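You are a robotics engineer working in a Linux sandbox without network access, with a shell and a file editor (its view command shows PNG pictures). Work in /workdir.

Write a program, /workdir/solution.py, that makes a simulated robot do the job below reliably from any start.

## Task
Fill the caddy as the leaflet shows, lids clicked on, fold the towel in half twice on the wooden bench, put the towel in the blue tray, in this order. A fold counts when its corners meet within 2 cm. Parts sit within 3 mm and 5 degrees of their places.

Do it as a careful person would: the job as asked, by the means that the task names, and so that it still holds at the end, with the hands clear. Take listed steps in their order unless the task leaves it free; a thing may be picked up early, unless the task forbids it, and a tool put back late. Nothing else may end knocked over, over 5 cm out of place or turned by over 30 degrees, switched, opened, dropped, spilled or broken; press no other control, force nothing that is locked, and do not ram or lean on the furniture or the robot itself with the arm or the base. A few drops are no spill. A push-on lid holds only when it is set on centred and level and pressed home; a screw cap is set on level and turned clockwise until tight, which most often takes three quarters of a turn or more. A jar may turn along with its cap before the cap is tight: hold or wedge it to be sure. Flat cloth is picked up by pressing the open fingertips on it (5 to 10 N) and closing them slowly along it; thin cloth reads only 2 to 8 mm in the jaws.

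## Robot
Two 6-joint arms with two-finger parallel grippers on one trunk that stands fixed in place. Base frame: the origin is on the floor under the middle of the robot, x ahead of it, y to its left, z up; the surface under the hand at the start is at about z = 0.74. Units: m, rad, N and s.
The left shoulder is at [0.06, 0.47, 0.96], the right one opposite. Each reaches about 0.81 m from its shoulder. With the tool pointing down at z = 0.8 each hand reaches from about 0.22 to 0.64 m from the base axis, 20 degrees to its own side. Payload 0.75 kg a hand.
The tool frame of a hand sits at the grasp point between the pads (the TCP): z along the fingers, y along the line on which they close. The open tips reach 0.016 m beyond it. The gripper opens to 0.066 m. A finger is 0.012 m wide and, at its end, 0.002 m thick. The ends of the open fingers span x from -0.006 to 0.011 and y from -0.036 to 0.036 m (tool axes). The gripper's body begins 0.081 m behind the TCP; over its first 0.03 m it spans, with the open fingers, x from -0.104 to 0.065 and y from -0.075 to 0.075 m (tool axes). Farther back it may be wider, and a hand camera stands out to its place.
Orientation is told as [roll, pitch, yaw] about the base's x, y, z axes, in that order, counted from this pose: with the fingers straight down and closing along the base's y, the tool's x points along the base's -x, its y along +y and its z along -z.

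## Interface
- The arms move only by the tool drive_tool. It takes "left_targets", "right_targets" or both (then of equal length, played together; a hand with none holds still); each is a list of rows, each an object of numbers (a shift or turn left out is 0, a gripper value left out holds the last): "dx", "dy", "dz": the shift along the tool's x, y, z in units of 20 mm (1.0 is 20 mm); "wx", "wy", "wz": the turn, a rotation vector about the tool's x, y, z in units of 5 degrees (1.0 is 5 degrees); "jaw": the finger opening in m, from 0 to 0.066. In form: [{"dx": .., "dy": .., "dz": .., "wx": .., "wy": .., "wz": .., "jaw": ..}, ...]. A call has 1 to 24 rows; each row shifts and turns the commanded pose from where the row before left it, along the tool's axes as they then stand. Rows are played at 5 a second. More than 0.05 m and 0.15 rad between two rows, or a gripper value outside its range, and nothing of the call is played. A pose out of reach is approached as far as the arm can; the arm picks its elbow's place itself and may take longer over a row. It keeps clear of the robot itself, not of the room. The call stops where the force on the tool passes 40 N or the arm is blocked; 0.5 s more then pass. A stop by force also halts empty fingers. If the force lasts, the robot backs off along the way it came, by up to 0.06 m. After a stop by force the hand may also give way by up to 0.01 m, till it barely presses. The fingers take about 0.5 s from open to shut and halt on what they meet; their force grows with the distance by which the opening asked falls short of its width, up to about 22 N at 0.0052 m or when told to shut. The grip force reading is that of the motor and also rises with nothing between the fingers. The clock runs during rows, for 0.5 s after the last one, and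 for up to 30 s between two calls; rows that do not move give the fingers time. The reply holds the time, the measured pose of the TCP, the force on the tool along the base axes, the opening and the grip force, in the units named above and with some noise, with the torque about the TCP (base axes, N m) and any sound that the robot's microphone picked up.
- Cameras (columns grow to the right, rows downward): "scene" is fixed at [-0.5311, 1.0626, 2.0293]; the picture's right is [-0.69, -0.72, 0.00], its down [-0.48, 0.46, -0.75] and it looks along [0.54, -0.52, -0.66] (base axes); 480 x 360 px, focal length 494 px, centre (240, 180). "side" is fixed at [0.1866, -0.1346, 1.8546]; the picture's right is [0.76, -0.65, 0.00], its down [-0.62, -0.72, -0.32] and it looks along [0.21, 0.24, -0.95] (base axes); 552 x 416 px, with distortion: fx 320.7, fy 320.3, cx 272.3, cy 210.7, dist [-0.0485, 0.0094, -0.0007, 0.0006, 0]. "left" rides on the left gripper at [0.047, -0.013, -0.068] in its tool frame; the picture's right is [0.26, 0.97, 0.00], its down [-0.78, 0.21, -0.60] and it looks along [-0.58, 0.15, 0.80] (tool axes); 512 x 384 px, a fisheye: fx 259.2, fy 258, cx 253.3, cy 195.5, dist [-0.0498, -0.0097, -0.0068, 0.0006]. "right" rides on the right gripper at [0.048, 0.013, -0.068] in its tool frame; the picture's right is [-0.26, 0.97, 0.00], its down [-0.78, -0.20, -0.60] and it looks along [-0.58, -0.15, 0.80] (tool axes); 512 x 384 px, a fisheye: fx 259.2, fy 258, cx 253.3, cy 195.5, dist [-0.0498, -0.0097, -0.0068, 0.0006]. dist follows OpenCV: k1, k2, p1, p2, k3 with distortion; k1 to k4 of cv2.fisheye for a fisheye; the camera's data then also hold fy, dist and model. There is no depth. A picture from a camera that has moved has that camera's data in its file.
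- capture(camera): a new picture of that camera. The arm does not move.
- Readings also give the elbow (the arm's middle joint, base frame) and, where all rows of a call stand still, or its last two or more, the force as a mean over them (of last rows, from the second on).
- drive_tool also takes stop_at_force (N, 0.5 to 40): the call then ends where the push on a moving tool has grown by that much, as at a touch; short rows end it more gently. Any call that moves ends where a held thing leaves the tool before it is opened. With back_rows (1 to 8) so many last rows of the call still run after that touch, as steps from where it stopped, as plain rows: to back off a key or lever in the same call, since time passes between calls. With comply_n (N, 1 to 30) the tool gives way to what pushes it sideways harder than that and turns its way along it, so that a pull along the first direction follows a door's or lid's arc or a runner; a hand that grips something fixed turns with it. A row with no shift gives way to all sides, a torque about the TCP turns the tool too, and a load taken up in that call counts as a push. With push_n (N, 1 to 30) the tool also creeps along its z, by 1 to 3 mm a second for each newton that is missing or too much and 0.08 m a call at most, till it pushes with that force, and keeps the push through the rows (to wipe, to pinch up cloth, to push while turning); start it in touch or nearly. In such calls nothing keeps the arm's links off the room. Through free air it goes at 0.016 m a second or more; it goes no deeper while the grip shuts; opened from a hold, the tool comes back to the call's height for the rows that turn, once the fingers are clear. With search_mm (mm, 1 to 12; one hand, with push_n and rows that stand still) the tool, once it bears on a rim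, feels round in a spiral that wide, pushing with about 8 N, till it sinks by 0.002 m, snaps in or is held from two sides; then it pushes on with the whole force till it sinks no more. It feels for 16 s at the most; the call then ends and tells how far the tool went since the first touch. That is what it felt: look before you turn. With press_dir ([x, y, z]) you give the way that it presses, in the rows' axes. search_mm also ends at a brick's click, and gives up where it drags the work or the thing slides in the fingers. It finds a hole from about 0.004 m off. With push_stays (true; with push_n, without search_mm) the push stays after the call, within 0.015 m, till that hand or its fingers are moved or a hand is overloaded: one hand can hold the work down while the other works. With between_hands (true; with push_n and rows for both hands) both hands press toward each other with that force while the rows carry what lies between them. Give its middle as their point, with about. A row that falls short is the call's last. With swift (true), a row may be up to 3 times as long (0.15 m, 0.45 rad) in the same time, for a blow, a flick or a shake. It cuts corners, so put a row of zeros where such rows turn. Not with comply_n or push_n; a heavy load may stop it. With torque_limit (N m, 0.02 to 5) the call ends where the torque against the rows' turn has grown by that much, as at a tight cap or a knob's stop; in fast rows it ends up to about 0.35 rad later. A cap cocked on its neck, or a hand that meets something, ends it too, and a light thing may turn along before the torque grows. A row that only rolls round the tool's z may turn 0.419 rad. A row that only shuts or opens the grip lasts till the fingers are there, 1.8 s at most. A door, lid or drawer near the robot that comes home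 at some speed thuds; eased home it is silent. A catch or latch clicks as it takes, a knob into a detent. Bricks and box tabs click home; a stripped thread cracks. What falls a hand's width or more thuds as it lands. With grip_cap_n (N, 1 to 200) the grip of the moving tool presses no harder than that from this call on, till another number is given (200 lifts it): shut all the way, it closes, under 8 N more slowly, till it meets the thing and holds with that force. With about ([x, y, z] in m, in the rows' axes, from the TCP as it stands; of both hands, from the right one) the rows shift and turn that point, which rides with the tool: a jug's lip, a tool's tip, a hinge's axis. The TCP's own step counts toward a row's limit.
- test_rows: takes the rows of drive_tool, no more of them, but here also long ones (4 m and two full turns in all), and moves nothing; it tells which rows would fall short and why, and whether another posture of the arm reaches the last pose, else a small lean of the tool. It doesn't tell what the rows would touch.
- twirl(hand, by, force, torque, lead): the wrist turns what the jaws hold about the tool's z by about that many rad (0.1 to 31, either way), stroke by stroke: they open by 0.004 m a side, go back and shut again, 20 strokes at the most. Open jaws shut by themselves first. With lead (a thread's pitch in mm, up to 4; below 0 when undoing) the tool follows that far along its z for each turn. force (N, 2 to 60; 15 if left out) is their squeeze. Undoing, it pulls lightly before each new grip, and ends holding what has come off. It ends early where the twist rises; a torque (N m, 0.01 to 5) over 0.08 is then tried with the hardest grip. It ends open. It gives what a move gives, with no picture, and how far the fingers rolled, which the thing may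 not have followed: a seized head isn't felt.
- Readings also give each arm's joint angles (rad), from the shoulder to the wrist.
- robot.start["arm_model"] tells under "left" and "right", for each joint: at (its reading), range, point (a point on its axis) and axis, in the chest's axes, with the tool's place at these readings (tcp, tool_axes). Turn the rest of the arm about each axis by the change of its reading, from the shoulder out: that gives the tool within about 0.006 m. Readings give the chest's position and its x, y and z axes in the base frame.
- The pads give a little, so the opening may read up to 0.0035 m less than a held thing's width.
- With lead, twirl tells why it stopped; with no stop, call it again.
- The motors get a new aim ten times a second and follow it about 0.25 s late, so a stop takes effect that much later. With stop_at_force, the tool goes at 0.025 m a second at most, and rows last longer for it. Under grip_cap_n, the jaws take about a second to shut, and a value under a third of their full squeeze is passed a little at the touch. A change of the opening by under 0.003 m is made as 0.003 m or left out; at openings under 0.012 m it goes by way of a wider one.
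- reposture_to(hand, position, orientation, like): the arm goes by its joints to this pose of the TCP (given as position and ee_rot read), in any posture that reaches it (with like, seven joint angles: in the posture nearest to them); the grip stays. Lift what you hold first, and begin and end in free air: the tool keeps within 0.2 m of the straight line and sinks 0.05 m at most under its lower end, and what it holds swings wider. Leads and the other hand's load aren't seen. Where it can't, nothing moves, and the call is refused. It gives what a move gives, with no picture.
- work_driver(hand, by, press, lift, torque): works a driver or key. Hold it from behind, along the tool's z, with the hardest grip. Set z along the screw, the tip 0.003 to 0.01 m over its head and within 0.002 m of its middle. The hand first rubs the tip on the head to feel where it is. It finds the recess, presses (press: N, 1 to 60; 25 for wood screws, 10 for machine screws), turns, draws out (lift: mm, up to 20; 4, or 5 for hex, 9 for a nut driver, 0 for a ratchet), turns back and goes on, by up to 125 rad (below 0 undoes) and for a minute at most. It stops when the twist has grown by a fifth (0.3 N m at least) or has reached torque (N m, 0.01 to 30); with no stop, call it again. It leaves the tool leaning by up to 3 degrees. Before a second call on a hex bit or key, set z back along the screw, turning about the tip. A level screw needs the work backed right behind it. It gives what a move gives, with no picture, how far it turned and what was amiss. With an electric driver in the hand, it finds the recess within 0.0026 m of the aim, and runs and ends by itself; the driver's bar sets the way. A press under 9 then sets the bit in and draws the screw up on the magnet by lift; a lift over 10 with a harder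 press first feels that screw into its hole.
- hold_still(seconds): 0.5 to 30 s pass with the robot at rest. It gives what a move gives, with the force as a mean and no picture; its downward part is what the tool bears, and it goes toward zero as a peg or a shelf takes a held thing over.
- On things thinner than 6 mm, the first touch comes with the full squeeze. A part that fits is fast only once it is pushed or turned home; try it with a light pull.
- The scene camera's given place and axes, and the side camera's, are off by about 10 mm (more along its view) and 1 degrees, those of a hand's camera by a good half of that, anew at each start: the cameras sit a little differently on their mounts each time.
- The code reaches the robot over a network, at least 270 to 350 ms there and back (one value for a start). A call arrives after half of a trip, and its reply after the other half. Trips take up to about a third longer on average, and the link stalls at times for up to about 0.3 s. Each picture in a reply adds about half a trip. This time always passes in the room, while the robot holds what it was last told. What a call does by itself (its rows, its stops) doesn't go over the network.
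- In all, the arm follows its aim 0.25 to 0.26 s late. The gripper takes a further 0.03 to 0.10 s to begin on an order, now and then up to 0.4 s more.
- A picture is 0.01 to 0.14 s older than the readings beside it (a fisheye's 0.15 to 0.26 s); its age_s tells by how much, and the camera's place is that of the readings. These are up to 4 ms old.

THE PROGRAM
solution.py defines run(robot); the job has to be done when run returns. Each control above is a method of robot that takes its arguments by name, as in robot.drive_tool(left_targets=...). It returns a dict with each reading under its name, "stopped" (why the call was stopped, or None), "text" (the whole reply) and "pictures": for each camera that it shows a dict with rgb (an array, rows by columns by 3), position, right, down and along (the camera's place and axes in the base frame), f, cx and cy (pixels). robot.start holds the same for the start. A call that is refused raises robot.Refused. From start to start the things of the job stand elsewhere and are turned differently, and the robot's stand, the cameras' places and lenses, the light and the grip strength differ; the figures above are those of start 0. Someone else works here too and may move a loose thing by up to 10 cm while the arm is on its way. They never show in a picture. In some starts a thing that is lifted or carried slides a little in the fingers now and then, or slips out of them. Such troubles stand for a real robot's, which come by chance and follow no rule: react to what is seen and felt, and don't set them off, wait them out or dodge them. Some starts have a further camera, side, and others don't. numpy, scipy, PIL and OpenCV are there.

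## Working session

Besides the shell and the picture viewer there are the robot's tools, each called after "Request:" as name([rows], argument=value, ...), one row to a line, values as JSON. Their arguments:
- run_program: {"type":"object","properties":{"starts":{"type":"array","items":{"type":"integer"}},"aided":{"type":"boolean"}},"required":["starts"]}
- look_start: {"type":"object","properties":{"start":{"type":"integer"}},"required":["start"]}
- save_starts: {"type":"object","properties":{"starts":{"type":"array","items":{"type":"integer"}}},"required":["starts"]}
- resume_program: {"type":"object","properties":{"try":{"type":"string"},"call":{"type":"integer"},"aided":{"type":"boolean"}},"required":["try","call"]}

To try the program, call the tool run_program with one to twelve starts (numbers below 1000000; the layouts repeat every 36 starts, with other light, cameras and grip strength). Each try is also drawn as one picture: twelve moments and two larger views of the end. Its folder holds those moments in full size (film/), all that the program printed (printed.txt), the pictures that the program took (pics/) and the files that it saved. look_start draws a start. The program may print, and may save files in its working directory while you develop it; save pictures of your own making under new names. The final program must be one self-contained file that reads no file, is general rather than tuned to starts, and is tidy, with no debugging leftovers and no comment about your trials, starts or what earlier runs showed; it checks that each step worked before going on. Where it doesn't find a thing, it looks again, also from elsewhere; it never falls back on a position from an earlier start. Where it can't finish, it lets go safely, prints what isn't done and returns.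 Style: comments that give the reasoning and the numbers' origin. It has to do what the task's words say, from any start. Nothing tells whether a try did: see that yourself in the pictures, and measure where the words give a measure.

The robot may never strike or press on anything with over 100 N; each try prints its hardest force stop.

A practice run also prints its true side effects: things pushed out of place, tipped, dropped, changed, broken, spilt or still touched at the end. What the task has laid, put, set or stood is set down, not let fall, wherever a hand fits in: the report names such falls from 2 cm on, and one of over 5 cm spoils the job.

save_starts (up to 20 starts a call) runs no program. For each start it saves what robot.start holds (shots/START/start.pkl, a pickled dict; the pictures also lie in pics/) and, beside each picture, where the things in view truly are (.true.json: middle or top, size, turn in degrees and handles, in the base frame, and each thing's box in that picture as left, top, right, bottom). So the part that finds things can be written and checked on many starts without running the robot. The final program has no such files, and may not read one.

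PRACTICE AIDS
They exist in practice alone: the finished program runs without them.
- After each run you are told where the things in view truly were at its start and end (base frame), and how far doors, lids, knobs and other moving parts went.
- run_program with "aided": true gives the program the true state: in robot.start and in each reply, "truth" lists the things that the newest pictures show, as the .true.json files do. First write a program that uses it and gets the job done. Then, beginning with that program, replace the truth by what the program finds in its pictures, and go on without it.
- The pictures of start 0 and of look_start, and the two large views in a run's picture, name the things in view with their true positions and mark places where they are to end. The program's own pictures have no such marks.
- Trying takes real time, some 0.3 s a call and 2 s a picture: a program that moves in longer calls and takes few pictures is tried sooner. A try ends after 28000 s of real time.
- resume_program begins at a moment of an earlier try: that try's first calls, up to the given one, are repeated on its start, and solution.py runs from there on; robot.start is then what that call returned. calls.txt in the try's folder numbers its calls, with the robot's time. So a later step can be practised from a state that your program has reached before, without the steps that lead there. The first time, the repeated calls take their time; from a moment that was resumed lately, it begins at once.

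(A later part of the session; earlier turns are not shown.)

View /workdir/runs/092_start333/film.png

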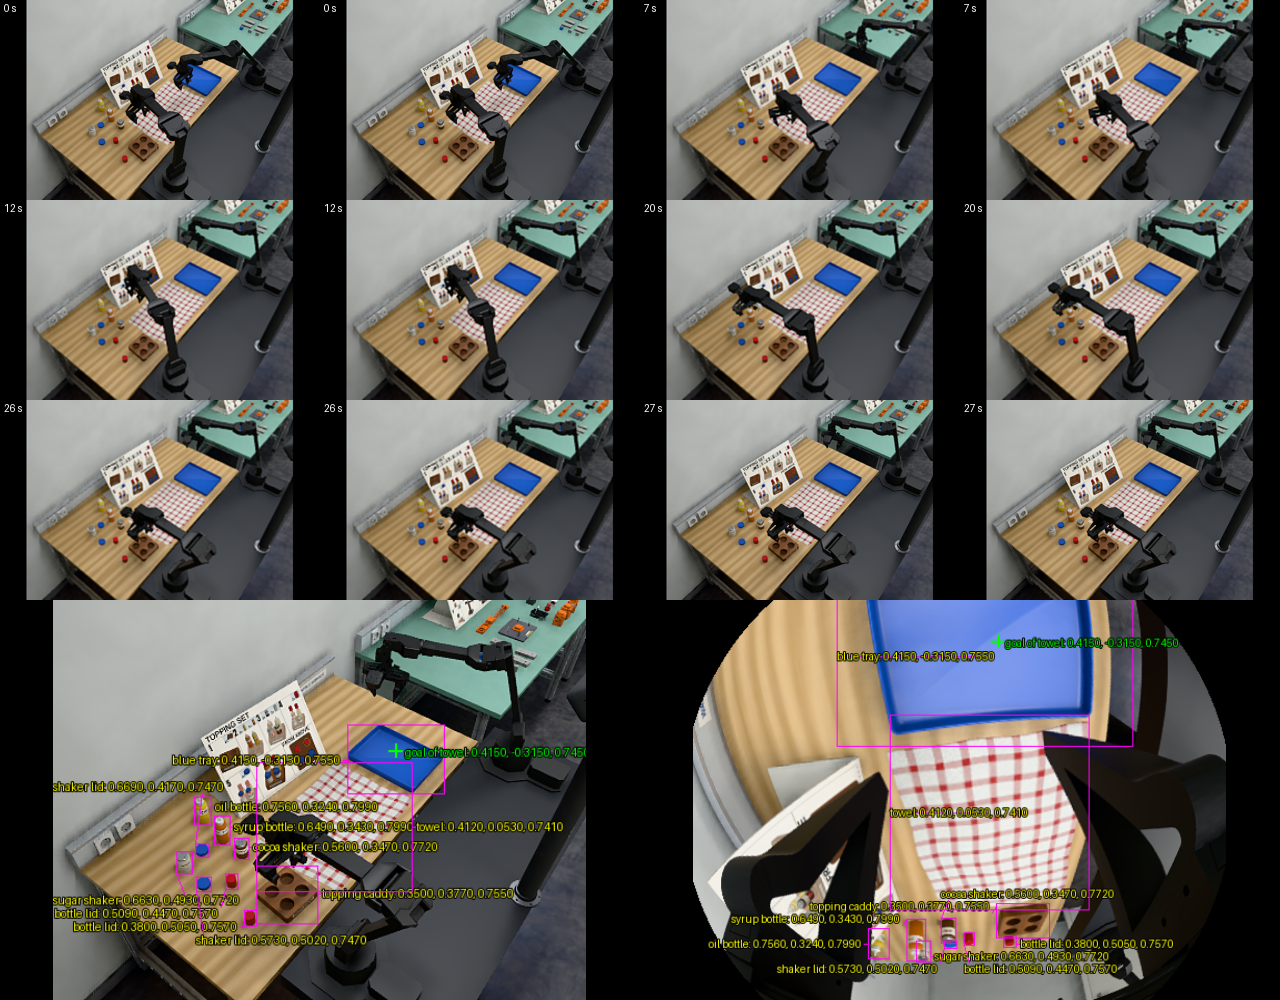

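```bash
cd /workdir; cat src/h_caddy.py
```

```text
# ---------------------------------------------------------------- room for the left hand

GRIP_POINT = np.array([0.003, 0, 0.008])    # the middle of the pads, in tool axes
# Boxes round the gripper's body (tool axes, mm): its rail, the bracket across it, the camera, the motor and wrist.
BODY = np.array([[[-30, -75, -111], [30, 75, -74]], [[-104, -30, -140], [65, 30, -81]],
                 [[35, -28, -95], [65, 3, -60]], [[-45, -45, -240], [45, 45, -111]]]) / 1000


def grip_pose(point, yaw, lean):
    axes = tool_axes(yaw, lean)
    return point - axes @ GRIP_POINT, axes


def yaw_of(axes):
    return angle_of(axes[:, 1]) - 90 * DEG


def hand_gap(points, opening):
    """How far these points (tool axes) are from the hand."""
    body = np.maximum(np.maximum(BODY[:, 0] - points[:, None], points[:, None] - BODY[:, 1]), 0)
    x, y, z = points[:, 0], np.abs(points[:, 1]) - opening / 2, points[:, 2]
    levels, *bounds = FINGER[::-1].T / 1000
    x0, x1, y0, y1 = (np.interp(z, levels, bound) for bound in bounds)
    finger = np.maximum([np.maximum(x0 - x, x - x1), np.maximum(y0 - y, y - y1), z - TIP], 0)
    return np.minimum(np.linalg.norm(body, axis=2).min(1), np.linalg.norm(finger, axis=0))


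def surfaces(things):
    return np.vstack([thing.world(thing.hull()) for thing in things])


def room(pose, opening, points, rise=0.0):
    """The least gap from the hand to these points or the bench, in this pose and on the way up from it."""
    position, axes = pose
    points = points[np.linalg.norm((points - position)[:, :2], axis=1) < 0.22] - position
    points = np.vstack([points - UP * z for z in np.arange(0, rise + 1e-6, 0.012)])
    lowest = position[2] + (BODY * axes[2]).min(1).sum(1).min()
    return hand_gap(points @ axes, opening).min(initial=lowest - BENCH_Z)


def reaches(arm, position, axes, spare=SPARE_REACH):
    """Whether the arm gets to this pose with its elbow up, its wrist well bent and no joint near its end."""
    if arm.spare_reach(position, axes) < spare:
        return False
    wrist = position - axes[:, 2] * arm.hand_length - arm.shoulder
    bearing = angle_of(wrist)
    joints, reached = arm.solve(position, axes, np.array([-bearing, 0.4, 1.4, 0, 1.2, wrap(yaw_of(axes) - bearing)]))
    return (reached and math.hypot(*wrist[:2]) > 0.13 and joints[4] > 0.2 and abs(joints[3]) < 1.1
            and (arm.limits[2:, 0] + 0.12 < joints[2:]).all() and (joints[2:] < arm.limits[2:, 1] - 0.12).all()
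            and not arm.meets_body(joints))


def best_yaw(arm, point, lean, usual, opening, points, rise, spare=SPARE_REACH):
    """The most room that the hand can have at this point, up to 10 mm, and the yaw nearest the usual one for it."""
    best = -1.0, None
    for aside in sorted(range(-170, 181, 10), key=abs):
        if best[0] >= 0.010 - abs(aside) * 2e-5:
            break
        position, axes = grip_pose(point, usual + aside * DEG, lean)
        merit = min(room((position, axes), opening, points, rise), 0.010) - abs(aside) * 2e-5
        if merit > best[0] and reaches(arm, position + UP * rise, axes, spare - 0.01) and reaches(arm, position, axes, spare):
            best = merit, usual + aside * DEG
    return best


def way_over(arm, pose, points, below):
    """Poses that lead up and across to over this one, clear of the points. The load hangs so far below the TCP."""
    (start, first), (end, last) = arm.goal, pose
    # The wrist cannot roll past the way that points back at the shoulder, so it turns the other way round.
    bearings = [angle_of(position - arm.shoulder) for position in (start, end)]
    yaws = [bearing + wrap(yaw_of(axes) - bearing) for bearing, axes in zip(bearings, (first, last))]
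    tilts = [turn_of(about_z(-yaw) @ axes @ TOOL_DOWN) for yaw, axes in zip(yaws, (first, last))]
    way = []
    for t in np.linspace(0, 1, 9):
        axes = about_z(yaws[0] + (yaws[1] - yaws[0]) * t) @ turn(tilts[0] + (tilts[1] - tilts[0]) * t) @ TOOL_DOWN
        way.append((start + (end - start) * t, axes))
    under = np.any([np.linalg.norm((points - position)[:, :2], axis=1) < 0.06 for position, _ in way], 0)
    level = min(max(start[2], end[2], points[under, 2].max(initial=BENCH_Z) + below + 0.018), 1.06)
    while level < 1.05 and min(room((at_height(position, level), axes), OPEN, points) for position, axes in way) < 0.015:
        level += 0.015
    poses = []
    for position, axes in way:
        position = at_height(position, level)
        while arm.spare_reach(position, axes) < 0.002:      # higher up the arm reaches less far
            position = position - unit((position - arm.shoulder) * [1, 1, 0]) * 0.003
        poses.append((position, axes))
    return poses


# ---------------------------------------------------------------- what goes where

class Item:
    """A step of the leaflet: the part, the hole that it goes to, and how it is held and set."""

    def __init__(self, name, outline, colour, hole, grip, rise=0.0, entry=Caddy.TOP - Caddy.FLOOR):
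        self.part = Part(name, outline, colour)
        self.place = Caddy.HOLES[hole] + UP * rise    # its foot when home, in the caddy's axes
        self.grip = grip        # the pads hold it this far over its foot
        self.entry = entry      # it starts to enter the hole, or to go over the neck, this far from home
        self.is_lid = rise > 0
        self.wide, self.loose = 2 * self.part.radius + 0.018, 2 * self.part.radius + 0.007    # to take it, to let it go
        self.rise = self.part.height - grip + 0.025     # so much higher, the fingertips are clear of it
        self.home = False

    def fills(self, opening):
        return -0.004 < opening - 2 * self.part.radius < 0.002     # the pads give a little


def leaflet_steps():
    """As the leaflet shows them, with the label in front: bottles at the back, shakers, then red and blue lids."""
    return ([Item('syrup bottle', BOTTLE, 'orange', 0, 0.062), Item('oil bottle', BOTTLE, 'yellow', 1, 0.062),
             Item('sugar shaker', SHAKER, 'white', 2, 0.040), Item('cocoa shaker', SHAKER, 'brown', 3, 0.040)]
            + [Item('bottle lid', BOTTLE_LID, 'red', hole, 0.020, 0.0893, 0.0112) for hole in (0, 1)]
            + [Item('shaker lid', SHAKER_LID, 'blue', hole, 0.0115, 0.0561, 0.008) for hole in (2, 3)])


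def label_share(view, caddy, others):
    """How much of the caddy's front is white where the label belongs; None if the view doesn't show that."""
    points = caddy.world([[-caddy.HALF, y, z] for y in np.linspace(-0.04, 0.04, 15) for z in (0.012, 0.017, 0.022)])
    eye = view.camera.position
    pixels = view.camera.project(points)
    shown = (sample(view.clear, pixels, cv2.BORDER_CONSTANT) > 0.99) & unblocked(points, eye, others, 0.003)
    if caddy.local(eye)[0] > -caddy.HALF or np.linalg.norm(pixels[21] - pixels[23]) < 2.0 or shown.mean() < 0.4:
        return None
    # The sides lie in shadow, so it is told by its want of colour and not by its brightness.
    return np.mean(sample(view.tint[..., 0], pixels[shown]) < 0.06)


# ---------------------------------------------------------------- filling the caddy

# The left hand's lookouts over the parts: place, yaw and lean. All are above the leaflet's ridge.
PART_LOOKOUTS = [((0.54, 0.46, 1.04), 0, 20), ((0.46, 0.50, 1.03), 0, 0), ((0.28, 0.46, 1.03), 0, 0)]
MORE_LOOKOUTS = [((0.40, 0.32, 1.03), 40, 0), ((0.56, 0.34, 1.04), 30, 15), ((0.55, 0.58, 1.04), -30, 15),
                 ((0.38, 0.60, 1.03), -30, 0)]
# Leans for a grip, best first, and the reach to be spared with each. The farthest parts need the last ones.
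LEANS = ([(lean * DEG, SPARE_REACH) for lean in (15, 20, 25, 10, 30, 35, 5, 0, 40, 45, 50)]
         + [(lean * DEG, 0.004) for lean in (35, 40, 45, 50, 55, 60)])
UPRIGHT = (0.012, 0.012, 1e-4)      # how far a standing part may seem to be tilted, by the camera's error (rad)
PARTS_AREA = np.array([0.54, 0.42, BENCH_Z]), (0.36, 0.30)     # the bench's left half: middle and half sizes


class Astray(Trouble):
    """Something isn't where it was last seen: a new look may help."""


class Filler:
    """The left hand's work on the caddy, and what it knows of the things there."""

    def __init__(self, rig):
        self.rig, self.arm, self.items = rig, rig.left, leaflet_steps()
        self.caddy = self.leaflet = None
        self.oriented = False               # whether the caddy's front is known
        self.loose = {}                     # item -> its part where it stands on the bench
        self.item = self.held = None        # what is in the hand, and its part in the tool's axes

    # -------- the things

    def things(self, but=None):
        return [*filter(None, [self.caddy, self.leaflet]), *(part for item, part in self.loose.items() if item is not but)]

    @property
    def load(self):
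        """The held part where it now is."""
        return self.held.at(self.arm.position + self.arm.axes @ self.held.foot, self.arm.axes @ self.held.axes)

    @load.setter
    def load(self, part):
        self.held = part.at((part.foot - self.arm.position) @ self.arm.axes, self.arm.axes.T @ part.axes)

    def look_out(self, lookouts):
        views = []
        for place, yaw, lean in lookouts:
            self.move((np.array(place), tool_axes(yaw * DEG, lean * DEG)), rest=2)
            self.rig.robot.tag='parts'  #D
            views.append(self.rig.look(self.arm))
            if self.item:
                views[-1].hide(surfaces([self.load]))
        return views

    def find_all(self, views):
        """Looks for the caddy and the loose parts in these views. True if all of them are there."""
        middle, slack = PARTS_AREA
        guess = either(self.caddy, FilledCaddy(Caddy(middle), [])).at(middle - AHEAD * 0.1)
        caddy = find_block(views, guess, (0.26, 0.24), 42 * DEG)
        if caddy is None:
            return False
        self.caddy, self.loose = caddy, {}
        wanted = [item for item in self.items if not item.home and item is not self.item]
        # White is the least telling paint, so the sugar comes after all that has a white label.
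        for item in sorted(wanted, key=lambda item: (item.is_lid, item.part.colour == 'white')):
            part = find_part(views, item.part, self.things(), middle, slack)
            if part:
                self.loose[item] = part
        return len(self.loose) == len(wanted)

    def look_over(self, views=()):
        """Finds everything anew, from above."""
        self.rise()
        views = [*views, *self.look_out(PART_LOOKOUTS)]
        if not self.find_all(views):
            self.find_all(views + self.look_out(MORE_LOOKOUTS))
        for t in self.things(): tell(self.rig,'found',t,0,self.rig.robot.truth)  #D

    def find_front(self):
        """Turns the caddy's axes so that the label is in front, looking at one side after the other."""
        if self.caddy is None:
            raise Astray('the caddy is nowhere to be seen')
        for quarter in (0, 2, 1, 3):
            bearing = angle_of(self.caddy.axes[:, 0]) + quarter * 90 * DEG
            caddy, share = self.caddy.at(self.caddy.foot, about_z(bearing)), None
            for aslant in (0, 45, -45, 60, -60):
                yaw, back = bearing + aslant * DEG, 0.05 + abs(aslant) / 900
                pose = grip_pose(at_height(caddy.world([-caddy.HALF, 0, 0]) - along(yaw) * back, 0.93), yaw, 10 * DEG)
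                if share is None and reaches(self.arm, *pose) and room(pose, OPEN, surfaces(self.things())) > 0.02:
                    self.travel(pose)
                    self.rig.robot.tag='label'  #D
                    view, others = self.rig.look(self.arm), list(self.loose.values())
                    found, agrees = fit(view, caddy, others, (0.004, 0.004, 0.002), (0.01, 0.01, 0.02))
                    share = label_share(view, found, others) if agrees > 0.55 else None
                    print('label',quarter,aslant,agrees,share)  #D
            if either(share, 0.0) > 0.4:
                self.caddy, self.oriented = caddy, True
                return
        raise Astray("the caddy's label is nowhere to be seen")

    # -------- moving

    def move(self, *poses, **options):
        self.follow(self.arm.path(*poses, **options))

    def follow(self, rows, free=True):
        arm, item = self.arm, self.item
        done = self.rig.play({arm: rows}, free)
        if item and not item.fills(arm.opening):
            show(self.rig,arm,'LOST')  #D
            self.item = self.held = None
            self.rig.grip([arm], [item.wide] * 3)
            raise Astray(f'the {item.part.name} slipped out of the fingers')
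        if not done and 'out of reach' not in self.rig.text:
            raise Astray('the left hand met something')

    def travel(self, pose, jaw=None):
        below = -(self.arm.axes @ self.held.foot)[2] if self.item else TIP
        poses = way_over(self.arm, pose, surfaces(self.things()), below)
        self.move(*poses, pose, step=0.03, jaw=jaw, rest=2)

    def rise(self):
        """Goes straight up, over everything on the bench."""
        position, axes = self.arm.goal
        if position[2] < 1.0:
            self.move(way_over(self.arm, (at_height(position, 1.02), axes), np.zeros((0, 3)), 0)[-1], rest=0)

    def sink(self, pose, heights):
        """Comes down to so high over the pose, step by step.

        A joint that turns back sticks for 2 to 4 mm, but steps that all go down bring the miss under 1 mm.
        """
        for height in heights:
            for _ in range(3):
                self.move((pose[0] + UP * height, pose[1]), step=0.012)
                if self.arm.position[2] < pose[0][2] + height * 1.2 + 0.0018:
                    break

    def press(self, pose, height, push=0.0):
        """Takes the load down to so high over the pose, where it may meet something. Returns how high it stays."""
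        end = pose[0] + UP * height, pose[1]
        self.follow(self.arm.path(end, step=0.005, rest=0) + [(*end, 0.0, push)] * (2 if push else 1), free=False)
        print('   press',round(height,4),push,((self.load.foot-pose[0]-pose[1]@self.held.foot)*1000).round(1),self.arm.force,self.arm.opening)  #D
        return (self.load.foot - pose[0] - pose[1] @ self.held.foot)[2]

    def holding_over(self, foot, yaw):
        """The pose with this yaw in which the held part stands upright on that foot."""
        axes = tool_axes(yaw, self.lean)
        axes = turn(np.cross(axes @ self.held.axes[:, 2], UP)) @ axes
        return foot - axes @ self.held.foot, axes

    @property
    def lean(self):
        return math.asin(-self.held.axes[0, 2])

    # -------- taking a part

    def set_yaw(self, item, lean):
        """Room and yaw for setting the item in. The camera is best on the caddy's front side, over the low shakers."""
        point = self.caddy.world(item.place) + UP * item.grip
        others = [thing for thing in self.things(item) if thing is not self.caddy] + self.caddy.pieces()
        others = [thing for thing in others if np.linalg.norm((thing.foot - point)[:2]) > 0.01]     # but the lid's vessel
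        return best_yaw(self.arm, point, lean, angle_of(self.caddy.axes[:, 0]), item.loose, surfaces(others), 0.06)

    def plan_grip(self, item):
        """Yaw and lean for taking the item, and whether it can go into the caddy in that grip."""
        arm, point, points = self.arm, self.loose[item].world(UP * item.grip), surfaces(self.things(item))
        plans = []
        for lean, spare in LEANS:
            gap, yaw = best_yaw(arm, point, lean, angle_of(point - arm.shoulder), item.wide, points, item.rise, spare)
            if yaw is None:
                continue
            gap -= abs(lean - LEANS[0][0]) * 0.003
            strain = max(0.0, SPARE_REACH - arm.spare_reach(*grip_pose(point, yaw, lean)))
            plans.append((0.4 * (gap - strain / 5), yaw, lean, False))      # a second grip has to win some room
            if gap > 0.003 and lean < 36 * DEG:
                plans.append((min(gap, self.set_yaw(item, lean)[0] + 0.003), yaw, lean, True))
                if plans[-1][0] > 0.008:
                    break
        if not plans:
            raise Trouble(f'the {item.part.name} is out of reach')
        return max(plans)[1:]

    def pick_up(self, item, yaw, lean):
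        part, others = self.loose[item], self.things(item)
        above = grip_pose(part.foot + UP * (item.grip + item.rise), yaw, lean)
        self.travel(above, item.wide)
        self.rig.robot.tag='above'  #D
        view = self.rig.look(self.arm)
        part, agrees = max((fit(view, part, others, (slack, slack, 0.003), UPRIGHT) for slack in (0.004, 0.008)),
                           key=lambda pair: pair[1])
        tell(self.rig,'above',part,agrees)  #D
        if agrees < 0.58:   # two thirds or more of a part's edges show where it is, half at most where it isn't
            raise Astray(f'the {part.name} has moved')
        for heights in ((0.012, 0.005, 0.0), (0.025, 0.012, 0.005, 0.0), (0.025, 0.012, 0.005, 0.0)):
            self.sink(grip_pose(part.foot + UP * item.grip, yaw, lean), heights)
            self.rig.robot.tag='at'  #D
            part, agrees = fit(self.rig.look(self.arm), part, others, (0.002, 0.002, 0.0015), UPRIGHT)
            tell(self.rig,'at',part,agrees)  #D
            if agrees < 0.5:
                raise Astray(f'the {part.name} has moved')
            self.load = part
            miss = self.held.world(UP * item.grip) - GRIP_POINT
            print('   grip miss',(miss*1000).round(1))  #D
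            if (np.abs(miss) < [0.002, 0.0035, 0.0028]).all():
                break
        else:
            raise Astray(f'the fingers do not get round the {part.name}')
        self.rig.grip([self.arm], [item.loose - 0.003, 0, 0, 0])
        self.item, self.held = item, self.held.at(self.held.foot - [0, miss[1], 0])     # the pads centre it
        del self.loose[item]
        self.move((self.arm.goal[0] + UP * 0.02, None), step=0.01)

    def release(self, gap):
        """Lets go and rises. The fingers share out the gap that they have to the neighbours."""
        item, self.item, self.held = self.item, None, None
        self.rig.grip([self.arm], [item.loose + max(0.0, gap - 0.0035)] * 3)
        self.move((self.arm.goal[0] + UP * item.rise, None), step=0.015)

    def see_load(self, view):
        """Measures how the part sits in the fingers: it may have slid down or swung between the pads."""
        arm = self.arm
        fits = [fit(view, self.load, [], (0.002 * size, 0.0005, 0.003 * size), (0.012, 0.04 * size, 1e-4), arm.axes,
                    arm.position + arm.axes @ GRIP_POINT) for size in (1, 3)]
        part, agrees = fits[1] if fits[1][1] > fits[0][1] + 0.08 else fits[0]
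        tell(self.rig,'held',part,agrees); before=self.held  #D
        if agrees > 0.45:
            self.load = part
        print('    slid',((self.held.foot-before.foot)*1000).round(1),round(self.lean/DEG,1),[round(f[1],2) for f in fits])  #D

    def put_down(self):
        """Stands the held part on the nearest free spot of the bench that is within easy reach."""
        arm, item, points = self.arm, self.item, surfaces(self.things())
        # The towel lies right of y = 0.31; the bench's left edge is 0.65 m from its middle.
        spots = np.mgrid[0.32:0.66:0.02, 0.35:self.rig.bench[1] + 0.60:0.02, BENCH_Z:1].reshape(3, -1).T
        gaps = np.array([np.linalg.norm((points - spot)[:, :2], axis=1).min() for spot in spots])
        # In the most leaned grips the hand is nowhere farther than a few millimetres from the bench itself.
        enough = min(0.006, room(grip_pose(UP * (BENCH_Z + item.grip), 0, self.lean), item.wide, points) - 0.001)
        for spot in spots[np.argsort(np.linalg.norm(spots - self.load.foot, axis=1) + 8 * np.maximum(0.055 - gaps, 0))]:
            gap, yaw = best_yaw(arm, spot + UP * item.grip, self.lean, angle_of(spot - arm.shoulder), item.wide, points, 0.06)
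            if gap > enough:
                break
        else:
            raise Trouble(f'there is no room to put the {item.part.name} down')
        self.travel(self.holding_over(spot + UP * 0.03, yaw))
        self.rig.robot.tag='park'  #D
        self.see_load(self.rig.look(arm))
        pose = self.holding_over(spot, yaw)
        self.sink(pose, (0.016, 0.010))
        for height in (0.004, 0.0, -0.004, -0.008):     # the bench's height is known to some 5 mm only
            if self.press(pose, height) > height + 0.0025:
                break
        self.loose[item] = item.part.at(at_height(self.load.foot, BENCH_Z))
        self.press(pose, (self.load.foot - spot)[2])
        self.release(gap)

    # -------- setting it in

    def sight(self, slack):
        """Where the held part's foot belongs. One picture shows both, so the camera's own error drops out."""
        item, view = self.item, self.rig.look(self.arm)
        self.see_load(view)
        others = [self.load, *self.loose.values()]
        caddy, whole = fit(view, self.caddy, others, slack, (0.012, 0.012, 0.025))
        tell(self.rig,'caddy',caddy,whole)  #D
        # The parts have a millimetre of play in their holes, so the one thing that takes the load is fitted alone.
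        place = caddy.world(item.place)
        base, *rest = sorted(caddy.pieces(), key=lambda thing: np.linalg.norm((thing.foot - place)[:2]))
        swing = 1e-4 if item.is_lid else 0.01
        found, agrees = fit(view, base, rest + others, (0.001,) * 3, (0.008, 0.008, swing), pivot=place)
        tell(self.rig,'vessel',found,agrees)  #D
        if whole < 0.42 or max(whole, agrees) < 0.56:      # in the wrong place, half of the edges agree at most
            raise Astray('the caddy has moved')
        print('   off',((self.load.foot-place)*1000).round(1),'place',place)  #D
        return caddy, found.world(base.local(place)) if agrees > 0.5 else place

    def enter(self, place, yaw, aside):
        """Starts the part into its hole or over its neck. Returns the pose in which it is home, or None if it catches."""
        item = self.item
        # The arm gives outward when it presses, so an aim 1 mm inward is the middle of what goes in.
        aim = place - unit((place - self.arm.shoulder) * [1, 1, 0]) * 0.001 + aside
        pose = self.holding_over(aim, yaw)
        for _ in range(3):
            self.sink(pose, item.entry + np.array([0.009, 0.006, 0.003]))
            print('   gate',((self.load.foot-aim-UP*item.entry)*1000).round(1))  #D
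            if np.linalg.norm((self.load.foot - aim)[:2]) < 0.0012:
                break
        depth = min(0.005, item.entry / 2)
        self.press(pose, item.entry - 0.001)
        return pose if self.press(pose, item.entry - depth) < item.entry - depth / 2 else None

    def push_home(self, pose):
        """True once a lid has clicked, which takes 6 to 16 N, or a vessel stands on its hole's floor."""
        if not self.item.is_lid:
            self.press(pose, 0.005)
            for push in (2, 6):
                if self.press(pose, 0.0, push) < 0.003:
                    return True
            # Close to its own body the robot holds the hand back. What is well in its hole slides home by itself.
            return self.arm.force[2] < 6 and self.press(pose, 0.0) < 0.010
        for push in (4, 10, 16, 22):
            if 'snap' not in self.rig.text:
                self.press(pose, 0.0, push)
        return 'snap' in self.rig.text

    def check_home(self, item, place):
        for _ in range(3):
            self.rig.robot.tag='after'  #D
            part, agrees = fit(self.rig.look(self.arm), item.part.at(place), self.things(), (0.004, 0.004, 0.003), UPRIGHT)
            tell(self.rig,'after',part,agrees)  #D
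            if agrees > 0.45:
                item.home = True
                self.caddy.inside = self.caddy.inside + [item.part.at(item.place)]
                return
            self.move((self.arm.goal[0] + UP * 0.015, None), jaw=OPEN, rest=2)     # a finger may still be on it
        raise Astray(f'the {part.name} has not stayed in its place')

    def set_in(self):
        item = self.item
        gap, yaw = self.set_yaw(item, self.lean)
        print('set',gap,yaw and np.degrees(yaw))  #D
        if gap < 0.001:
            return self.put_down()
        # The first look is from over everything in the caddy, in case that has been moved.
        self.caddy = self.caddy.at(at_height(self.caddy.foot, BENCH_Z))
        place = self.caddy.world(item.place)
        level = max(place[2] + item.entry + 0.035, surfaces([self.caddy])[:, 2].max() + 0.018)
        self.travel(self.holding_over(at_height(place, level), yaw))
        self.rig.robot.tag='over'  #D
        caddy, place = self.sight((0.006, 0.006, 0.003))
        self.caddy = caddy.at(caddy.foot, about_z(angle_of(caddy.axes[:, 0])))
        for attempt in range(6):
            self.sink(self.holding_over(place + UP * item.entry, yaw), (0.022, 0.013))
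            caddy, place = self.sight((0.004, 0.004, 0.002))
            # A picture tells little of the distance, so the height stays as first seen.
            self.caddy = caddy.at(at_height(caddy.foot, self.caddy.foot[2]), about_z(angle_of(caddy.axes[:, 0])))
            pose = self.enter(place, yaw, along(attempt * 2.4) * 0.0012 * (attempt > 1))
            if pose and self.push_home(pose):
                self.press(pose, (self.load.foot - place)[2])   # eases off, so that the hand doesn't jerk on opening
                self.release(gap)
                return self.check_home(item, place)
            print('CAUGHT')  #D
            self.follow(self.arm.path((self.arm.goal[0] + UP * (item.entry + 0.01 - (self.load.foot - place)[2]), None),
                                      step=0.008), free=False)
        self.put_down()

    # -------- the whole step

    def keep_trying(self, step, done):
        """Repeats the step until it is done, looking everything over whenever something has gone astray."""
        trouble = None
        for _ in range(8):
            try:
                if trouble:
                    self.look_over()
                    trouble = None
                step()
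            except Astray as error:
                print('ASTRAY',error)  #D
                trouble = error
            if done():
                return
        raise either(trouble, Trouble('a part does not go home'))

    def bring(self, item):
        if self.item is None:
            if item not in self.loose:
                raise Astray(f'the {item.part.name} is nowhere to be seen')
            yaw, lean, direct = self.plan_grip(item)
            print('plan',item.part.name,self.loose[item].foot,round(yaw/DEG),round(lean/DEG),direct,self.rig.robot.last['t'])  #D
            self.pick_up(item, yaw, lean)
            if not direct:
                return self.put_down()
        self.set_in()

    def get_bearings(self, views):
        """Finds the leaflet, the caddy and the parts, and which way round the caddy stands."""
        self.leaflet = find_block(views, Leaflet(self.rig.bench + [0.2, 0.02, 0]), (0.15, 0.2), 21 * DEG)
        self.look_over(views[::2])
        self.keep_trying(self.find_front, lambda: self.oriented)

    def fill(self):
        self.get_bearings(survey(self.rig))
        for item in self.items:
            self.keep_trying(lambda: self.bring(item), lambda: item.home)
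        self.rise()
```

```bash
cd /workdir; cat src/a_base.py
```

```text
import copy
import functools
import math

import cv2
import numpy as np
from scipy.optimize import least_squares
from scipy.spatial.transform import Rotation

DEG = math.pi / 180
UP = np.array([0.0, 0.0, 1.0])
BENCH_Z = 0.74
OPEN = 0.066    # widest opening of the jaws
TIP = 0.016     # the fingertips reach this far beyond the TCP
TOOL_DOWN = np.diag([-1.0, 1.0, -1.0])
SIDE = {'left': 1, 'right': -1}


class Trouble(Exception):
    """A step cannot be finished; the text says why."""


# ---------------------------------------------------------------- geometry

def turn(vector):
    return cv2.Rodrigues(np.array(vector, float))[0]


def turns(vectors):
    return Rotation.from_rotvec(vectors).as_matrix()


def turn_of(matrix):
    return Rotation.from_matrix(matrix).as_rotvec()


def about_z(angle):
    return turn(UP * angle)


def along(angle):
    return np.array([math.cos(angle), math.sin(angle), 0.0])


def angle_of(vector):
    return math.atan2(vector[1], vector[0])


def wrap(angle, period=2 * math.pi):
    return (angle + period / 2) % period - period / 2


def unit(vector):
    return vector / (np.linalg.norm(vector, axis=-1, keepdims=True) + 1e-12)


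def either(found, expected):
    return expected if found is None else found


def at_height(point, z):
    return np.array([point[0], point[1], z])


def tool_axes(yaw=0.0, lean=0.0, towards=None):
    """Fingers down and turned by yaw, then leaned so that they point towards that bearing."""
    towards = yaw if towards is None else towards
    return turn(np.cross(along(towards), UP) * lean) @ about_z(yaw) @ TOOL_DOWN


def between(first, last, count, jaw):
    """So many rows (position, axes, jaw) that lead evenly from one pose to the other."""
    twist = turn_of(last[1] @ first[1].T)
    return [(first[0] + (last[0] - first[0]) * t, turn(twist * t) @ first[1], jaw)
            for t in np.arange(1, count + 1) / count]


class Camera:
    """A hand camera (OpenCV's fisheye model) at a place."""

    def __init__(self, lens, position, axes):
        self.lens, self.position, self.axes = lens, position, axes
        self.focal = np.array([lens['f'], lens['fy']])
        self.centre = np.array([lens['cx'], lens['cy']])

    def moved(self, shift=0.0, twist=(0.0, 0.0, 0.0)):
        return Camera(self.lens, self.position + shift, turn(twist) @ self.axes)

    def _stretch(self, angle):
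        square, k = np.minimum(angle, 1.35) ** 2, self.lens['dist']   # the series fails past 1.35 rad
        return 1 + square * (k[0] + square * (k[1] + square * (k[2] + square * k[3])))

    def project(self, points):
        local = (points - self.position) @ self.axes
        radius = np.hypot(local[..., 0], local[..., 1]) + 1e-12
        angle = np.arctan2(radius, local[..., 2])
        return local[..., :2] * (angle * self._stretch(angle) / radius)[..., None] * self.focal + self.centre

    def rays(self, pixels):
        flat = (np.asarray(pixels, float) - self.centre) / self.focal
        angle = radius = np.linalg.norm(flat, axis=-1, keepdims=True) + 1e-12
        for _ in range(10):
            angle = radius / self._stretch(angle)
        return np.concatenate([flat * np.sin(angle) / radius, np.cos(angle)], -1) @ self.axes.T

    def on_plane(self, pixels, z=BENCH_Z):
        rays = self.rays(pixels)
        return self.position + rays * (z - self.position[2]) / np.minimum(rays[..., 2:], -1e-3)


def sample(image, pixels, border=cv2.BORDER_REPLICATE):
    """The image's values at these pixel places (any array of them), interpolated."""
    flat = np.asarray(pixels, np.float32).reshape(-1, 2)
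    count = len(flat)
    rows = np.resize(flat, (count // 1000 + 1, 1000, 2))    # remap takes under 32767 a side
    values = cv2.remap(image, rows, None, cv2.INTER_LINEAR, borderMode=border)
    return values.reshape(-1, *image.shape[2:])[:count].reshape(pixels.shape[:-1] + image.shape[2:])


def fill_hull(mask, pixels, value=1):
    corners = np.round(np.clip(pixels, -3000, 3000) * 8).astype(np.int32).reshape(-1, 2)
    cv2.fillConvexPoly(mask, cv2.convexHull(corners), value, shift=3)


def grow(mask, pixels):
    """The mask widened by so many pixels, or narrowed if the number is negative."""
    disc = cv2.getStructuringElement(cv2.MORPH_ELLIPSE, (2 * abs(pixels) + 1,) * 2)
    return (cv2.dilate if pixels > 0 else cv2.erode)(mask.astype(np.uint8), disc) > 0


# ---------------------------------------------------------------- the gripper as its own camera sees it

def finger_edges():
    """Points and directions along the outline of the open fingers' ends, and each one's side."""
    corners = np.array([[[8.61, 1, 16], [14.67, 14.03, -14]],       # mm, tool axes, from the pad's face;
                        [[8.61, 0, 16], [-1.31, 0, 16]],            # measured in the hand cameras' pictures
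                        [[-1.31, 0, 16], [-11.78, 2.75, -14]]]) / 1000 + [0, OPEN / 2, 0]
    steps = np.linspace(0.15, 0.85, 9)[:, None]
    points = np.vstack([a + (b - a) * steps for a, b in corners])
    ways = np.repeat(unit(corners[:, 1] - corners[:, 0]) * [[-1], [1], [1]], len(steps), 0)
    mirror = [1, -1, 1]
    return np.vstack([points * mirror, points]), np.vstack([ways * mirror, ways]), np.repeat([-1, 1], len(points))


def find_mount(picture, side):
    """The camera's true place on the gripper (tool axes), from the black fingers' outline."""
    axes = np.array([[0.256 * side, 0.967, 0], [-0.776, 0.205 * side, -0.596], [-0.576, 0.153 * side, 0.803]]).T
    told = Camera(picture, np.array([0.0475, -0.0126 * side, -0.0685]), Rotation.from_matrix(axes).as_matrix())
    light = cv2.GaussianBlur(picture['rgb'].astype(np.float32), (0, 0), 0.7).max(-1)
    points, ways, sides = finger_edges()

    def outline(x):
        camera = told.moved(x[:3], x[3:])
        pixels = camera.project(points)
        tangent = unit(camera.project(points + ways * 1e-3) - pixels)
        return pixels, tangent[:, ::-1] * [-1, 1] * sides[:, None]

    # Mounts are off by 5 mm or so, which is many pixels at this range: search a grid first.
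    grid = np.mgrid[-20:21:2, -20:21:2, -24:25:3].reshape(3, -1).T / 1000
    normals = outline(np.zeros(6))[1][::2]
    pixels = told.project(points[::2] - grid[:, None])
    soft = np.log(cv2.GaussianBlur(light, (0, 0), 1.5) + 15)
    contrast = sample(soft, pixels + 4 * normals) - sample(soft, pixels - 4 * normals)
    x = np.r_[grid[np.argmax(contrast.sum(1))], 0, 0, 0]
    for span in (8, 4, 2):
        pixels, normals = outline(x)
        steps = np.arange(-span - 1.5, span + 1.51, 0.25)
        profile = sample(light, pixels[:, None] + normals[:, None] * steps[:, None])
        rise = (profile[:, 6:] - profile[:, :-6]) / (profile[:, :-6] + 60) ** 0.3
        found = pixels + normals * steps[3:-3][np.argmax(rise, 1), None]
        x = least_squares(lambda x: np.r_[((outline(x)[0] - found) * normals).sum(1), x[:3] * 43, x[3:] * 250],
                          x, loss='soft_l1', x_scale=1e-3).x
    return told.moved(x[:3], x[3:])


# Sections through a finger from its tip back: z, x from and to, y from and to (mm, from the pad's face).
FINGER = np.array([[16, -1.5, 8.7, 0, 1.5], [-14, -12, 14.8, 2, 14.2], [-42, -21, 25, 5, 29], [-70, -30, 27, 8, 40]])


def finger_sections(opening):
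    """Corners of the sections of both fingers (finger, section, corner, xyz) in tool axes."""
    one = np.array([[[x, y + opening * 500, z] for x in (x0, x1) for y in (y0, y1)] for z, x0, x1, y0, y1 in FINGER])
    return np.array([one, one * [1, -1, 1]]) / 1000


def hidden_pixels(mount, opening, shape):
    """Where a hand camera sees its own fingers, or nothing as the lens's circle ends."""
    mask = np.zeros(shape, np.uint8)
    for finger in finger_sections(opening):
        for a, b in zip(finger, finger[1:]):
            for t in (0, 0.25, 0.5, 0.75):
                fill_hull(mask, mount.project(np.vstack([a + (b - a) * t, a + (b - a) * (t + 0.25)])))
    rows, columns = np.indices(shape)
    return (mask > 0) | (np.hypot(columns - mount.centre[0], rows - mount.centre[1]) > 0.96 * mount.focal[0])


# ---------------------------------------------------------------- the arms

# Friction holds a joint until its command is this far ahead (measured by stepping to and fro).
PLAY = np.array([0.27, 0.40, 0.30, 0.08, 0.06, 0.22]) * DEG
SHOULDER_PLAY = 1.25 * DEG      # for each metre of reach, as the shoulder's friction grows with its load
STIFFNESS = np.array([250, 250, 227, 100, 70, 70])    # N m per rad, measured by pressing on the bench
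LOWEST_ELBOW = np.array([0.302, 0.047])     # out and up from the shoulder at that joint's end (from the arm's model)
FOREARM = 0.30
SPARE_REACH = 0.018     # kept for droop and control


def camera_place(picture):
    axes = np.array([picture['right'], picture['down'], picture['along']]).T
    return np.array(picture['position']), Rotation.from_matrix(axes).as_matrix()


def step_between(first, second):
    """The shift and the turn from one pose to the other, in the axes of the first."""
    return first[1].T @ (second[0] - first[0]), turn_of(first[1].T @ second[1])


def as_row(shift, twist):
    return dict(zip(('dx', 'dy', 'dz', 'wx', 'wy', 'wz'), map(float, (*(shift / 0.02), *(twist / (5 * DEG))))))


class Arm:
    """One arm: its kinematics, its last readings and what is known about their error."""

    def __init__(self, robot, name):
        start = robot.start
        self.robot, self.name, self.side = robot, name, SIDE[name]
        self.shoulder = np.array([0.06, 0.47 * self.side, 0.96])
        model = start['arm_model'][name]
        self.real = [i for i, axis in enumerate(model['axis']) if np.linalg.norm(axis) > 0.5]   # one is a dummy
        self.joint_axes, self.joint_points, self.zero, self.limits = (
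            np.array(model[key], float)[self.real] for key in ('axis', 'point', 'at', 'range'))
        chest = np.array(start['chest position'])
        self.joint_points += chest
        self.tool = np.array(model['tcp']) + chest, Rotation.from_matrix(np.array(model['tool_axes']).T).as_matrix()
        self.hand_length = np.linalg.norm(np.cross(self.tool[0] - self.joint_points[4], self.joint_axes[4]))
        self.mount = find_mount(start['pictures'][name], self.side)
        self.wrist_error = np.zeros(3)
        self.wood = None
        self.read(start)
        position, axes = camera_place(start['pictures'][name])
        self.from_camera = axes.T @ (self.reading[0] - position), axes.T @ self.reading[1]
        self.jaw, self.droop = OPEN, np.zeros(6)
        self.halt()
        self.command = self.reading[0], TOOL_DOWN    # the hands start out told to point straight down

    def read(self, reply):
        def value(key):
            return np.array(reply[f'{self.name}_{key}'], float)
        self.reading = value('position'), Rotation.from_euler('xyz', value('ee_rot')).as_matrix() @ TOOL_DOWN
        self.joints, self.force = value('joint angles')[self.real], value('contact_force')
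        self.opening = float(value('opening'))

    def read_camera(self, picture):
        """A picture tells the newest pose; the arm creeps on for a moment after a move."""
        position, axes = camera_place(picture)
        self.reading = position + axes @ self.from_camera[0], axes @ self.from_camera[1]

    def forward(self, joints):
        """The tool's position, axes and Jacobian at these joint angles."""
        axes, shift, spins, pivots = np.eye(3), np.zeros(3), [], []
        for axis, point, angle in zip(self.joint_axes, self.joint_points, joints - self.zero):
            spins.append(axes @ axis)
            pivots.append(axes @ point + shift)
            step = turn(axis * angle)
            shift, axes = shift + axes @ (point - step @ point), axes @ step
        position = axes @ self.tool[0] + shift
        return position, axes @ self.tool[1], np.vstack([np.cross(spins, position - pivots).T, np.array(spins).T])

    def inverse(self, position, axes, joints):
        """Joint angles near the given ones for this pose, and whether they reach it."""
        for _ in range(30):
            here, facing, jacobian = self.forward(joints)
            error = np.r_[position - here, turn_of(axes @ facing.T)]
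            if np.abs(error).max() < 2e-5:
                return joints, True
            step = np.linalg.solve(jacobian.T @ jacobian + 1e-5 * np.eye(6), jacobian.T @ error)
            joints = joints + step / max(1.0, np.abs(step).max() / 0.4)
        return joints, False

    def wrist_axes(self, joints):
        return self.forward(joints)[2][3:, 3:].T

    def skew(self, joints):
        """The turn from the read to the true tool axes. It acts like offsets of the three wrist joints."""
        first, second, third = map(turn, self.wrist_axes(joints) * self.wrist_error[:, None])
        return first @ second @ third

    @property
    def position(self):
        return self.reading[0]

    @property
    def axes(self):
        return self.skew(self.joints) @ self.reading[1]

    def solve(self, position, axes, joints):
        """The joint readings at which the tool truly has this pose, and whether the arm gets there."""
        for _ in range(2):
            joints, reached = self.inverse(position, self.skew(joints).T @ axes, joints)
        return joints, reached

    def spare_reach(self, position, axes):
        """How much farther out the wrist could go than it is in this true pose."""
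        skew = about_z(angle_of(position - self.shoulder) - angle_of(self.position - self.shoulder))
        skew = skew @ self.skew(self.joints) @ skew.T
        wrist = position - skew.T @ axes[:, 2] * self.hand_length - self.shoulder
        wrist = np.array([math.hypot(*wrist[:2]), wrist[2]])
        if angle_of(wrist) > angle_of(LOWEST_ELBOW):
            return np.linalg.norm(LOWEST_ELBOW) + FOREARM - np.linalg.norm(wrist)
        return FOREARM - np.linalg.norm(wrist - LOWEST_ELBOW) if wrist[0] > LOWEST_ELBOW[0] else FOREARM

    def leaned(self, position, axes, way=None):
        """These axes, with the fingers leaned along that way (or outward) just enough to reach the position."""
        way = unit((position - self.shoulder) * [1, 1, 0]) if way is None else way
        for lean in np.arange(0, 60 * DEG, DEG):
            leaning = turn(np.cross(way, UP) * lean) @ axes
            if self.spare_reach(position, leaning) >= SPARE_REACH:
                break
        return leaning

    def row(self, position, axes, jaw, push=0.0):
        """The drive_tool row to this true pose, pressing down with so many newtons.

        The command leads each joint by its friction, its droop and what it gives under the push.
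        """
        joints, _ = self.solve(position, axes, self.aim)
        play = np.maximum(PLAY, np.eye(6)[1] * SHOULDER_PLAY * math.hypot(*(position - self.shoulder)[:2]))
        self.lead = np.clip(self.lead + 20 * (joints - self.aim), -play, play)
        jacobian = self.forward(joints)[2]
        extra = jacobian @ (self.lead + self.droop - push * jacobian[2] / STIFFNESS)
        steps = step_between(self.command, (position + extra[:3], turn(extra[3:]) @ self.skew(joints).T @ axes))
        # A row may step 0.05 m and 0.15 rad; what is left over goes into the next one.
        shift, twist = (step / max(1.0, np.linalg.norm(step) / most) for step, most in zip(steps, (0.049, 0.147)))
        self.command = self.command[0] + self.command[1] @ shift, self.command[1] @ turn(twist)
        self.aim, self.goal, self.jaw = joints, (position, axes), jaw
        return {**as_row(shift, twist), 'jaw': float(jaw)}

    def meets_body(self, joints):
        """Whether the robot keeps the hand out of this posture, or out of a press from it, to spare its own body."""
        position, axes, _ = self.forward(joints)
        if position[0] > 0.30:
            return False
        poses = [self.command, (np.array([0.36, position[1], 0.95]), axes), (position - [0.009, 0, 0.01], axes)]
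        rows = [as_row(*step_between(*pair)) for pair in zip(poses, poses[1:])]
        return "robot's body" in self.robot.test_rows(**{f'{self.name}_targets': rows})['text']

    def learn_droop(self):
        """In free air, whatever the joints miss their aim by is droop, unless the robot has cut a command short."""
        joints, _ = self.inverse(*self.reading, self.joints)
        missed = self.droop + self.aim - joints
        self.droop, self.aim = np.clip(missed, -3 * DEG, 3 * DEG), joints
        if (missed != self.droop).any():
            extra = self.forward(joints)[2] @ (self.lead + self.droop)
            self.command = self.reading[0] + extra[:3], turn(extra[3:]) @ self.reading[1]

    def halt(self):
        """After a stop the robot takes the measured pose as its command."""
        self.command, self.goal, self.lead = self.reading, (self.position, self.axes), np.zeros(6)
        self.aim, _ = self.inverse(*self.reading, self.joints)

    def path(self, *poses, step=0.035, jaw=None, rest=1):
        """Rows (position, axes, jaw) straight on through these poses; axes of None stay as they are."""
        position, axes = self.goal
        rows = []
        for target, facing in poses:
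            twist = np.zeros(3) if facing is None else turn_of(facing @ axes.T)
            count = max(1, math.ceil(np.linalg.norm(target - position) / step), math.ceil(np.linalg.norm(twist) / 0.11))
            rows += between((position, axes), (target, turn(twist) @ axes), count, self.jaw if jaw is None else jaw)
            position, axes, _ = rows[-1]
        return rows + rows[-1:] * rest


# ---------------------------------------------------------------- pictures

def wood_colour(colours):
    """The yellowest of the common colours on the bench: the towel, tray and leaflet are all bluer than wood."""
    blues = np.arange(-1.2, 0.4, 0.01)
    shares = np.array([np.mean(np.abs(colours[:, 1] - blue) < 0.05) for blue in blues])
    first = np.argmax(shares > min(0.12, 0.9 * shares.max()))
    blue = blues[first + np.argmax(shares[first:first + 15])]
    return np.median(colours[np.abs(colours[:, 1] - blue) < 0.08], 0)


class View:
    """A hand camera's picture with the arm's state at that moment.

    Its tint holds log(R/G), log(B/G) and the mean log brightness, all relative to the bench's wood,
    so that they don't depend on the light or on the camera's colour cast.
    """

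    def __init__(self, arm, picture):
        self.arm, self.joints, self.reading, self.opening = arm, arm.joints, arm.reading, arm.opening
        self.rgb = picture['rgb']
        self.hidden = hidden_pixels(arm.mount, arm.opening, self.rgb.shape[:2])
        self.place(arm.axes)
        logs = np.log(cv2.GaussianBlur(self.rgb.astype(np.float32), (0, 0), 0.8) + 8)
        colours = np.dstack([logs[..., 0] - logs[..., 1], logs[..., 2] - logs[..., 1], logs.mean(-1)])
        if arm.wood is None:
            bench = self.camera.project(np.mgrid[0.3:0.8:0.005, -0.58:0.6:0.005, BENCH_Z:1].reshape(3, -1).T)
            shown = sample((~self.hidden).astype(np.float32), bench, cv2.BORDER_CONSTANT) > 0.99
            arm.wood = wood_colour(sample(colours, bench[shown]))
        self.wood = arm.wood
        for width in (1.3, 1.0, 0.7):
            near = colours[(np.abs(colours - self.wood) < np.array([0.09, 0.15, 0.45]) * width).all(-1) & ~self.hidden]
            if len(near) > 3000:
                self.wood = np.median(near, 0)
        self.tint = (colours - self.wood).astype(np.float32)

    def place(self, axes):
        self.axes = axes
        mount = self.arm.mount
        self.camera = Camera(mount.lens, self.reading[0] + axes @ mount.position, axes @ mount.axes)

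    def hide(self, points):
        """Leaves out what lies behind the thing that these points span."""
        mask = self.hidden.astype(np.uint8)
        fill_hull(mask, self.camera.project(points))
        self.hidden = mask > 0

    def clear(self):
        """1 where an edge can be measured: away from the fingers and the picture's rim."""
        return np.pad(~grow(self.hidden, 3)[3:-3, 3:-3], 3).astype(np.float32)

    def smooth(self):
        return cv2.GaussianBlur(self.rgb.astype(np.float32), (0, 0), 0.7)

    def contrast(self):
        """The colour gradient's products xx, xy and yy, scaled so that faint edges count nearly as much as hard ones."""
        soft = cv2.GaussianBlur(self.smooth, (0, 0), 1.0)
        down, right = np.gradient(soft, axis=(0, 1))
        tensor = np.dstack([(a * b).sum(-1) for a, b in ((right, right), (right, down), (down, down))])
        return tensor * self.clear[..., None] / (np.sqrt(tensor[..., :1] + tensor[..., 2:]) + 3) ** 1.3

    def paints(self):
        """For each paint, 1 where it shows and -1 where it doesn't. The limits hold 98 in 100 of its pixels."""
        red, blue, light = np.moveaxis(self.tint, -1, 0)
        warm = (red > 0.14) & (red < 0.55)
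        rules = {'red': red > 0.55,
                 'blue': (red < -0.12) & (blue > 0.58),
                 'yellow': (np.abs(red) < 0.14) & (blue < -0.65) & (light > -1.2),
                 'orange': warm & (blue < -0.8) & (light > blue - 0.05),
                 'brown': warm & (blue < -0.25) & (light < np.minimum(blue - 0.05, -0.8)),
                 'white': (red > -0.36) & (red < -0.03) & (blue > 0.12) & (blue < 0.55) & (light > -0.9),
                 'caddy': (red + 0.27 * blue > 0.07) & (red < 0.4) & (np.abs(blue) < 0.5) & (light < 0.05),
                 'hollow': light < cv2.GaussianBlur(light, (0, 0), 14) - 0.1,
                 'wood': self.is_wood()}
        return {paint: np.where(rule, 1.0, -1.0) for paint, rule in rules.items()}

    def is_wood(self):
        red, blue, light = np.moveaxis(self.tint, -1, 0)
        return (np.abs(red) < 0.085) & (np.abs(blue) < 0.17) & (np.abs(light) < 0.6) & ~self.hidden

    def at(self, points, image):
        """What this image of the view holds where these points show; 0 where they cannot be seen."""
        image = np.where(self.hidden if image.ndim == 2 else self.hidden[..., None], 0, image).astype(np.float32)
        return sample(image, self.camera.project(points), cv2.BORDER_CONSTANT)


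# ---------------------------------------------------------------- the robot

class Rig:
    """The robot's controls, in true poses."""

    def __init__(self, robot):
        self.robot = robot
        self.left, self.right = self.arms = [Arm(robot, name) for name in SIDE]
        self.text = ''

    def call(self, control, **arguments):
        reply = getattr(self.robot, control)(**arguments)
        for arm in self.arms:
            arm.read(reply)
        self.text += reply['text']
        return reply

    def play(self, paths, free=True, **options):
        """Plays the arms' paths together. False if the robot stopped short."""
        self.text = ''
        length = max(map(len, paths.values()))
        for first in range(0, length, 24):
            rows = {f'{arm.name}_targets': [arm.row(*path[min(i, len(path) - 1)])
                                            for i in range(first, min(first + 24, length))]
                    for arm, path in paths.items()}
            if self.call('drive_tool', **rows, **options)['stopped'] or 'out of reach' in self.text:
                for arm in paths:
                    arm.halt()
                return False
        if free:
            for arm in paths:
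                arm.learn_droop()
        return True

    def move(self, arm, *poses, step=0.035, jaw=None, rest=1, **options):
        return self.play({arm: arm.path(*poses, step=step, jaw=jaw, rest=rest)}, **options)

    def grip(self, arms, openings):
        """Works the fingers through these openings while the arms stay as they are. False if cut short."""
        self.text = ''
        rows = [{'jaw': float(jaw)} for jaw in openings]
        stopped = self.call('drive_tool', **{f'{arm.name}_targets': rows for arm in arms})['stopped']
        for arm in arms:
            arm.jaw = rows[-1]['jaw']
            if stopped:
                arm.halt()
        return not stopped

    def look(self, arm):
        picture = self.robot.capture(camera=arm.name)['pictures'][arm.name]
        arm.read_camera(picture)
        return View(arm, picture)
```

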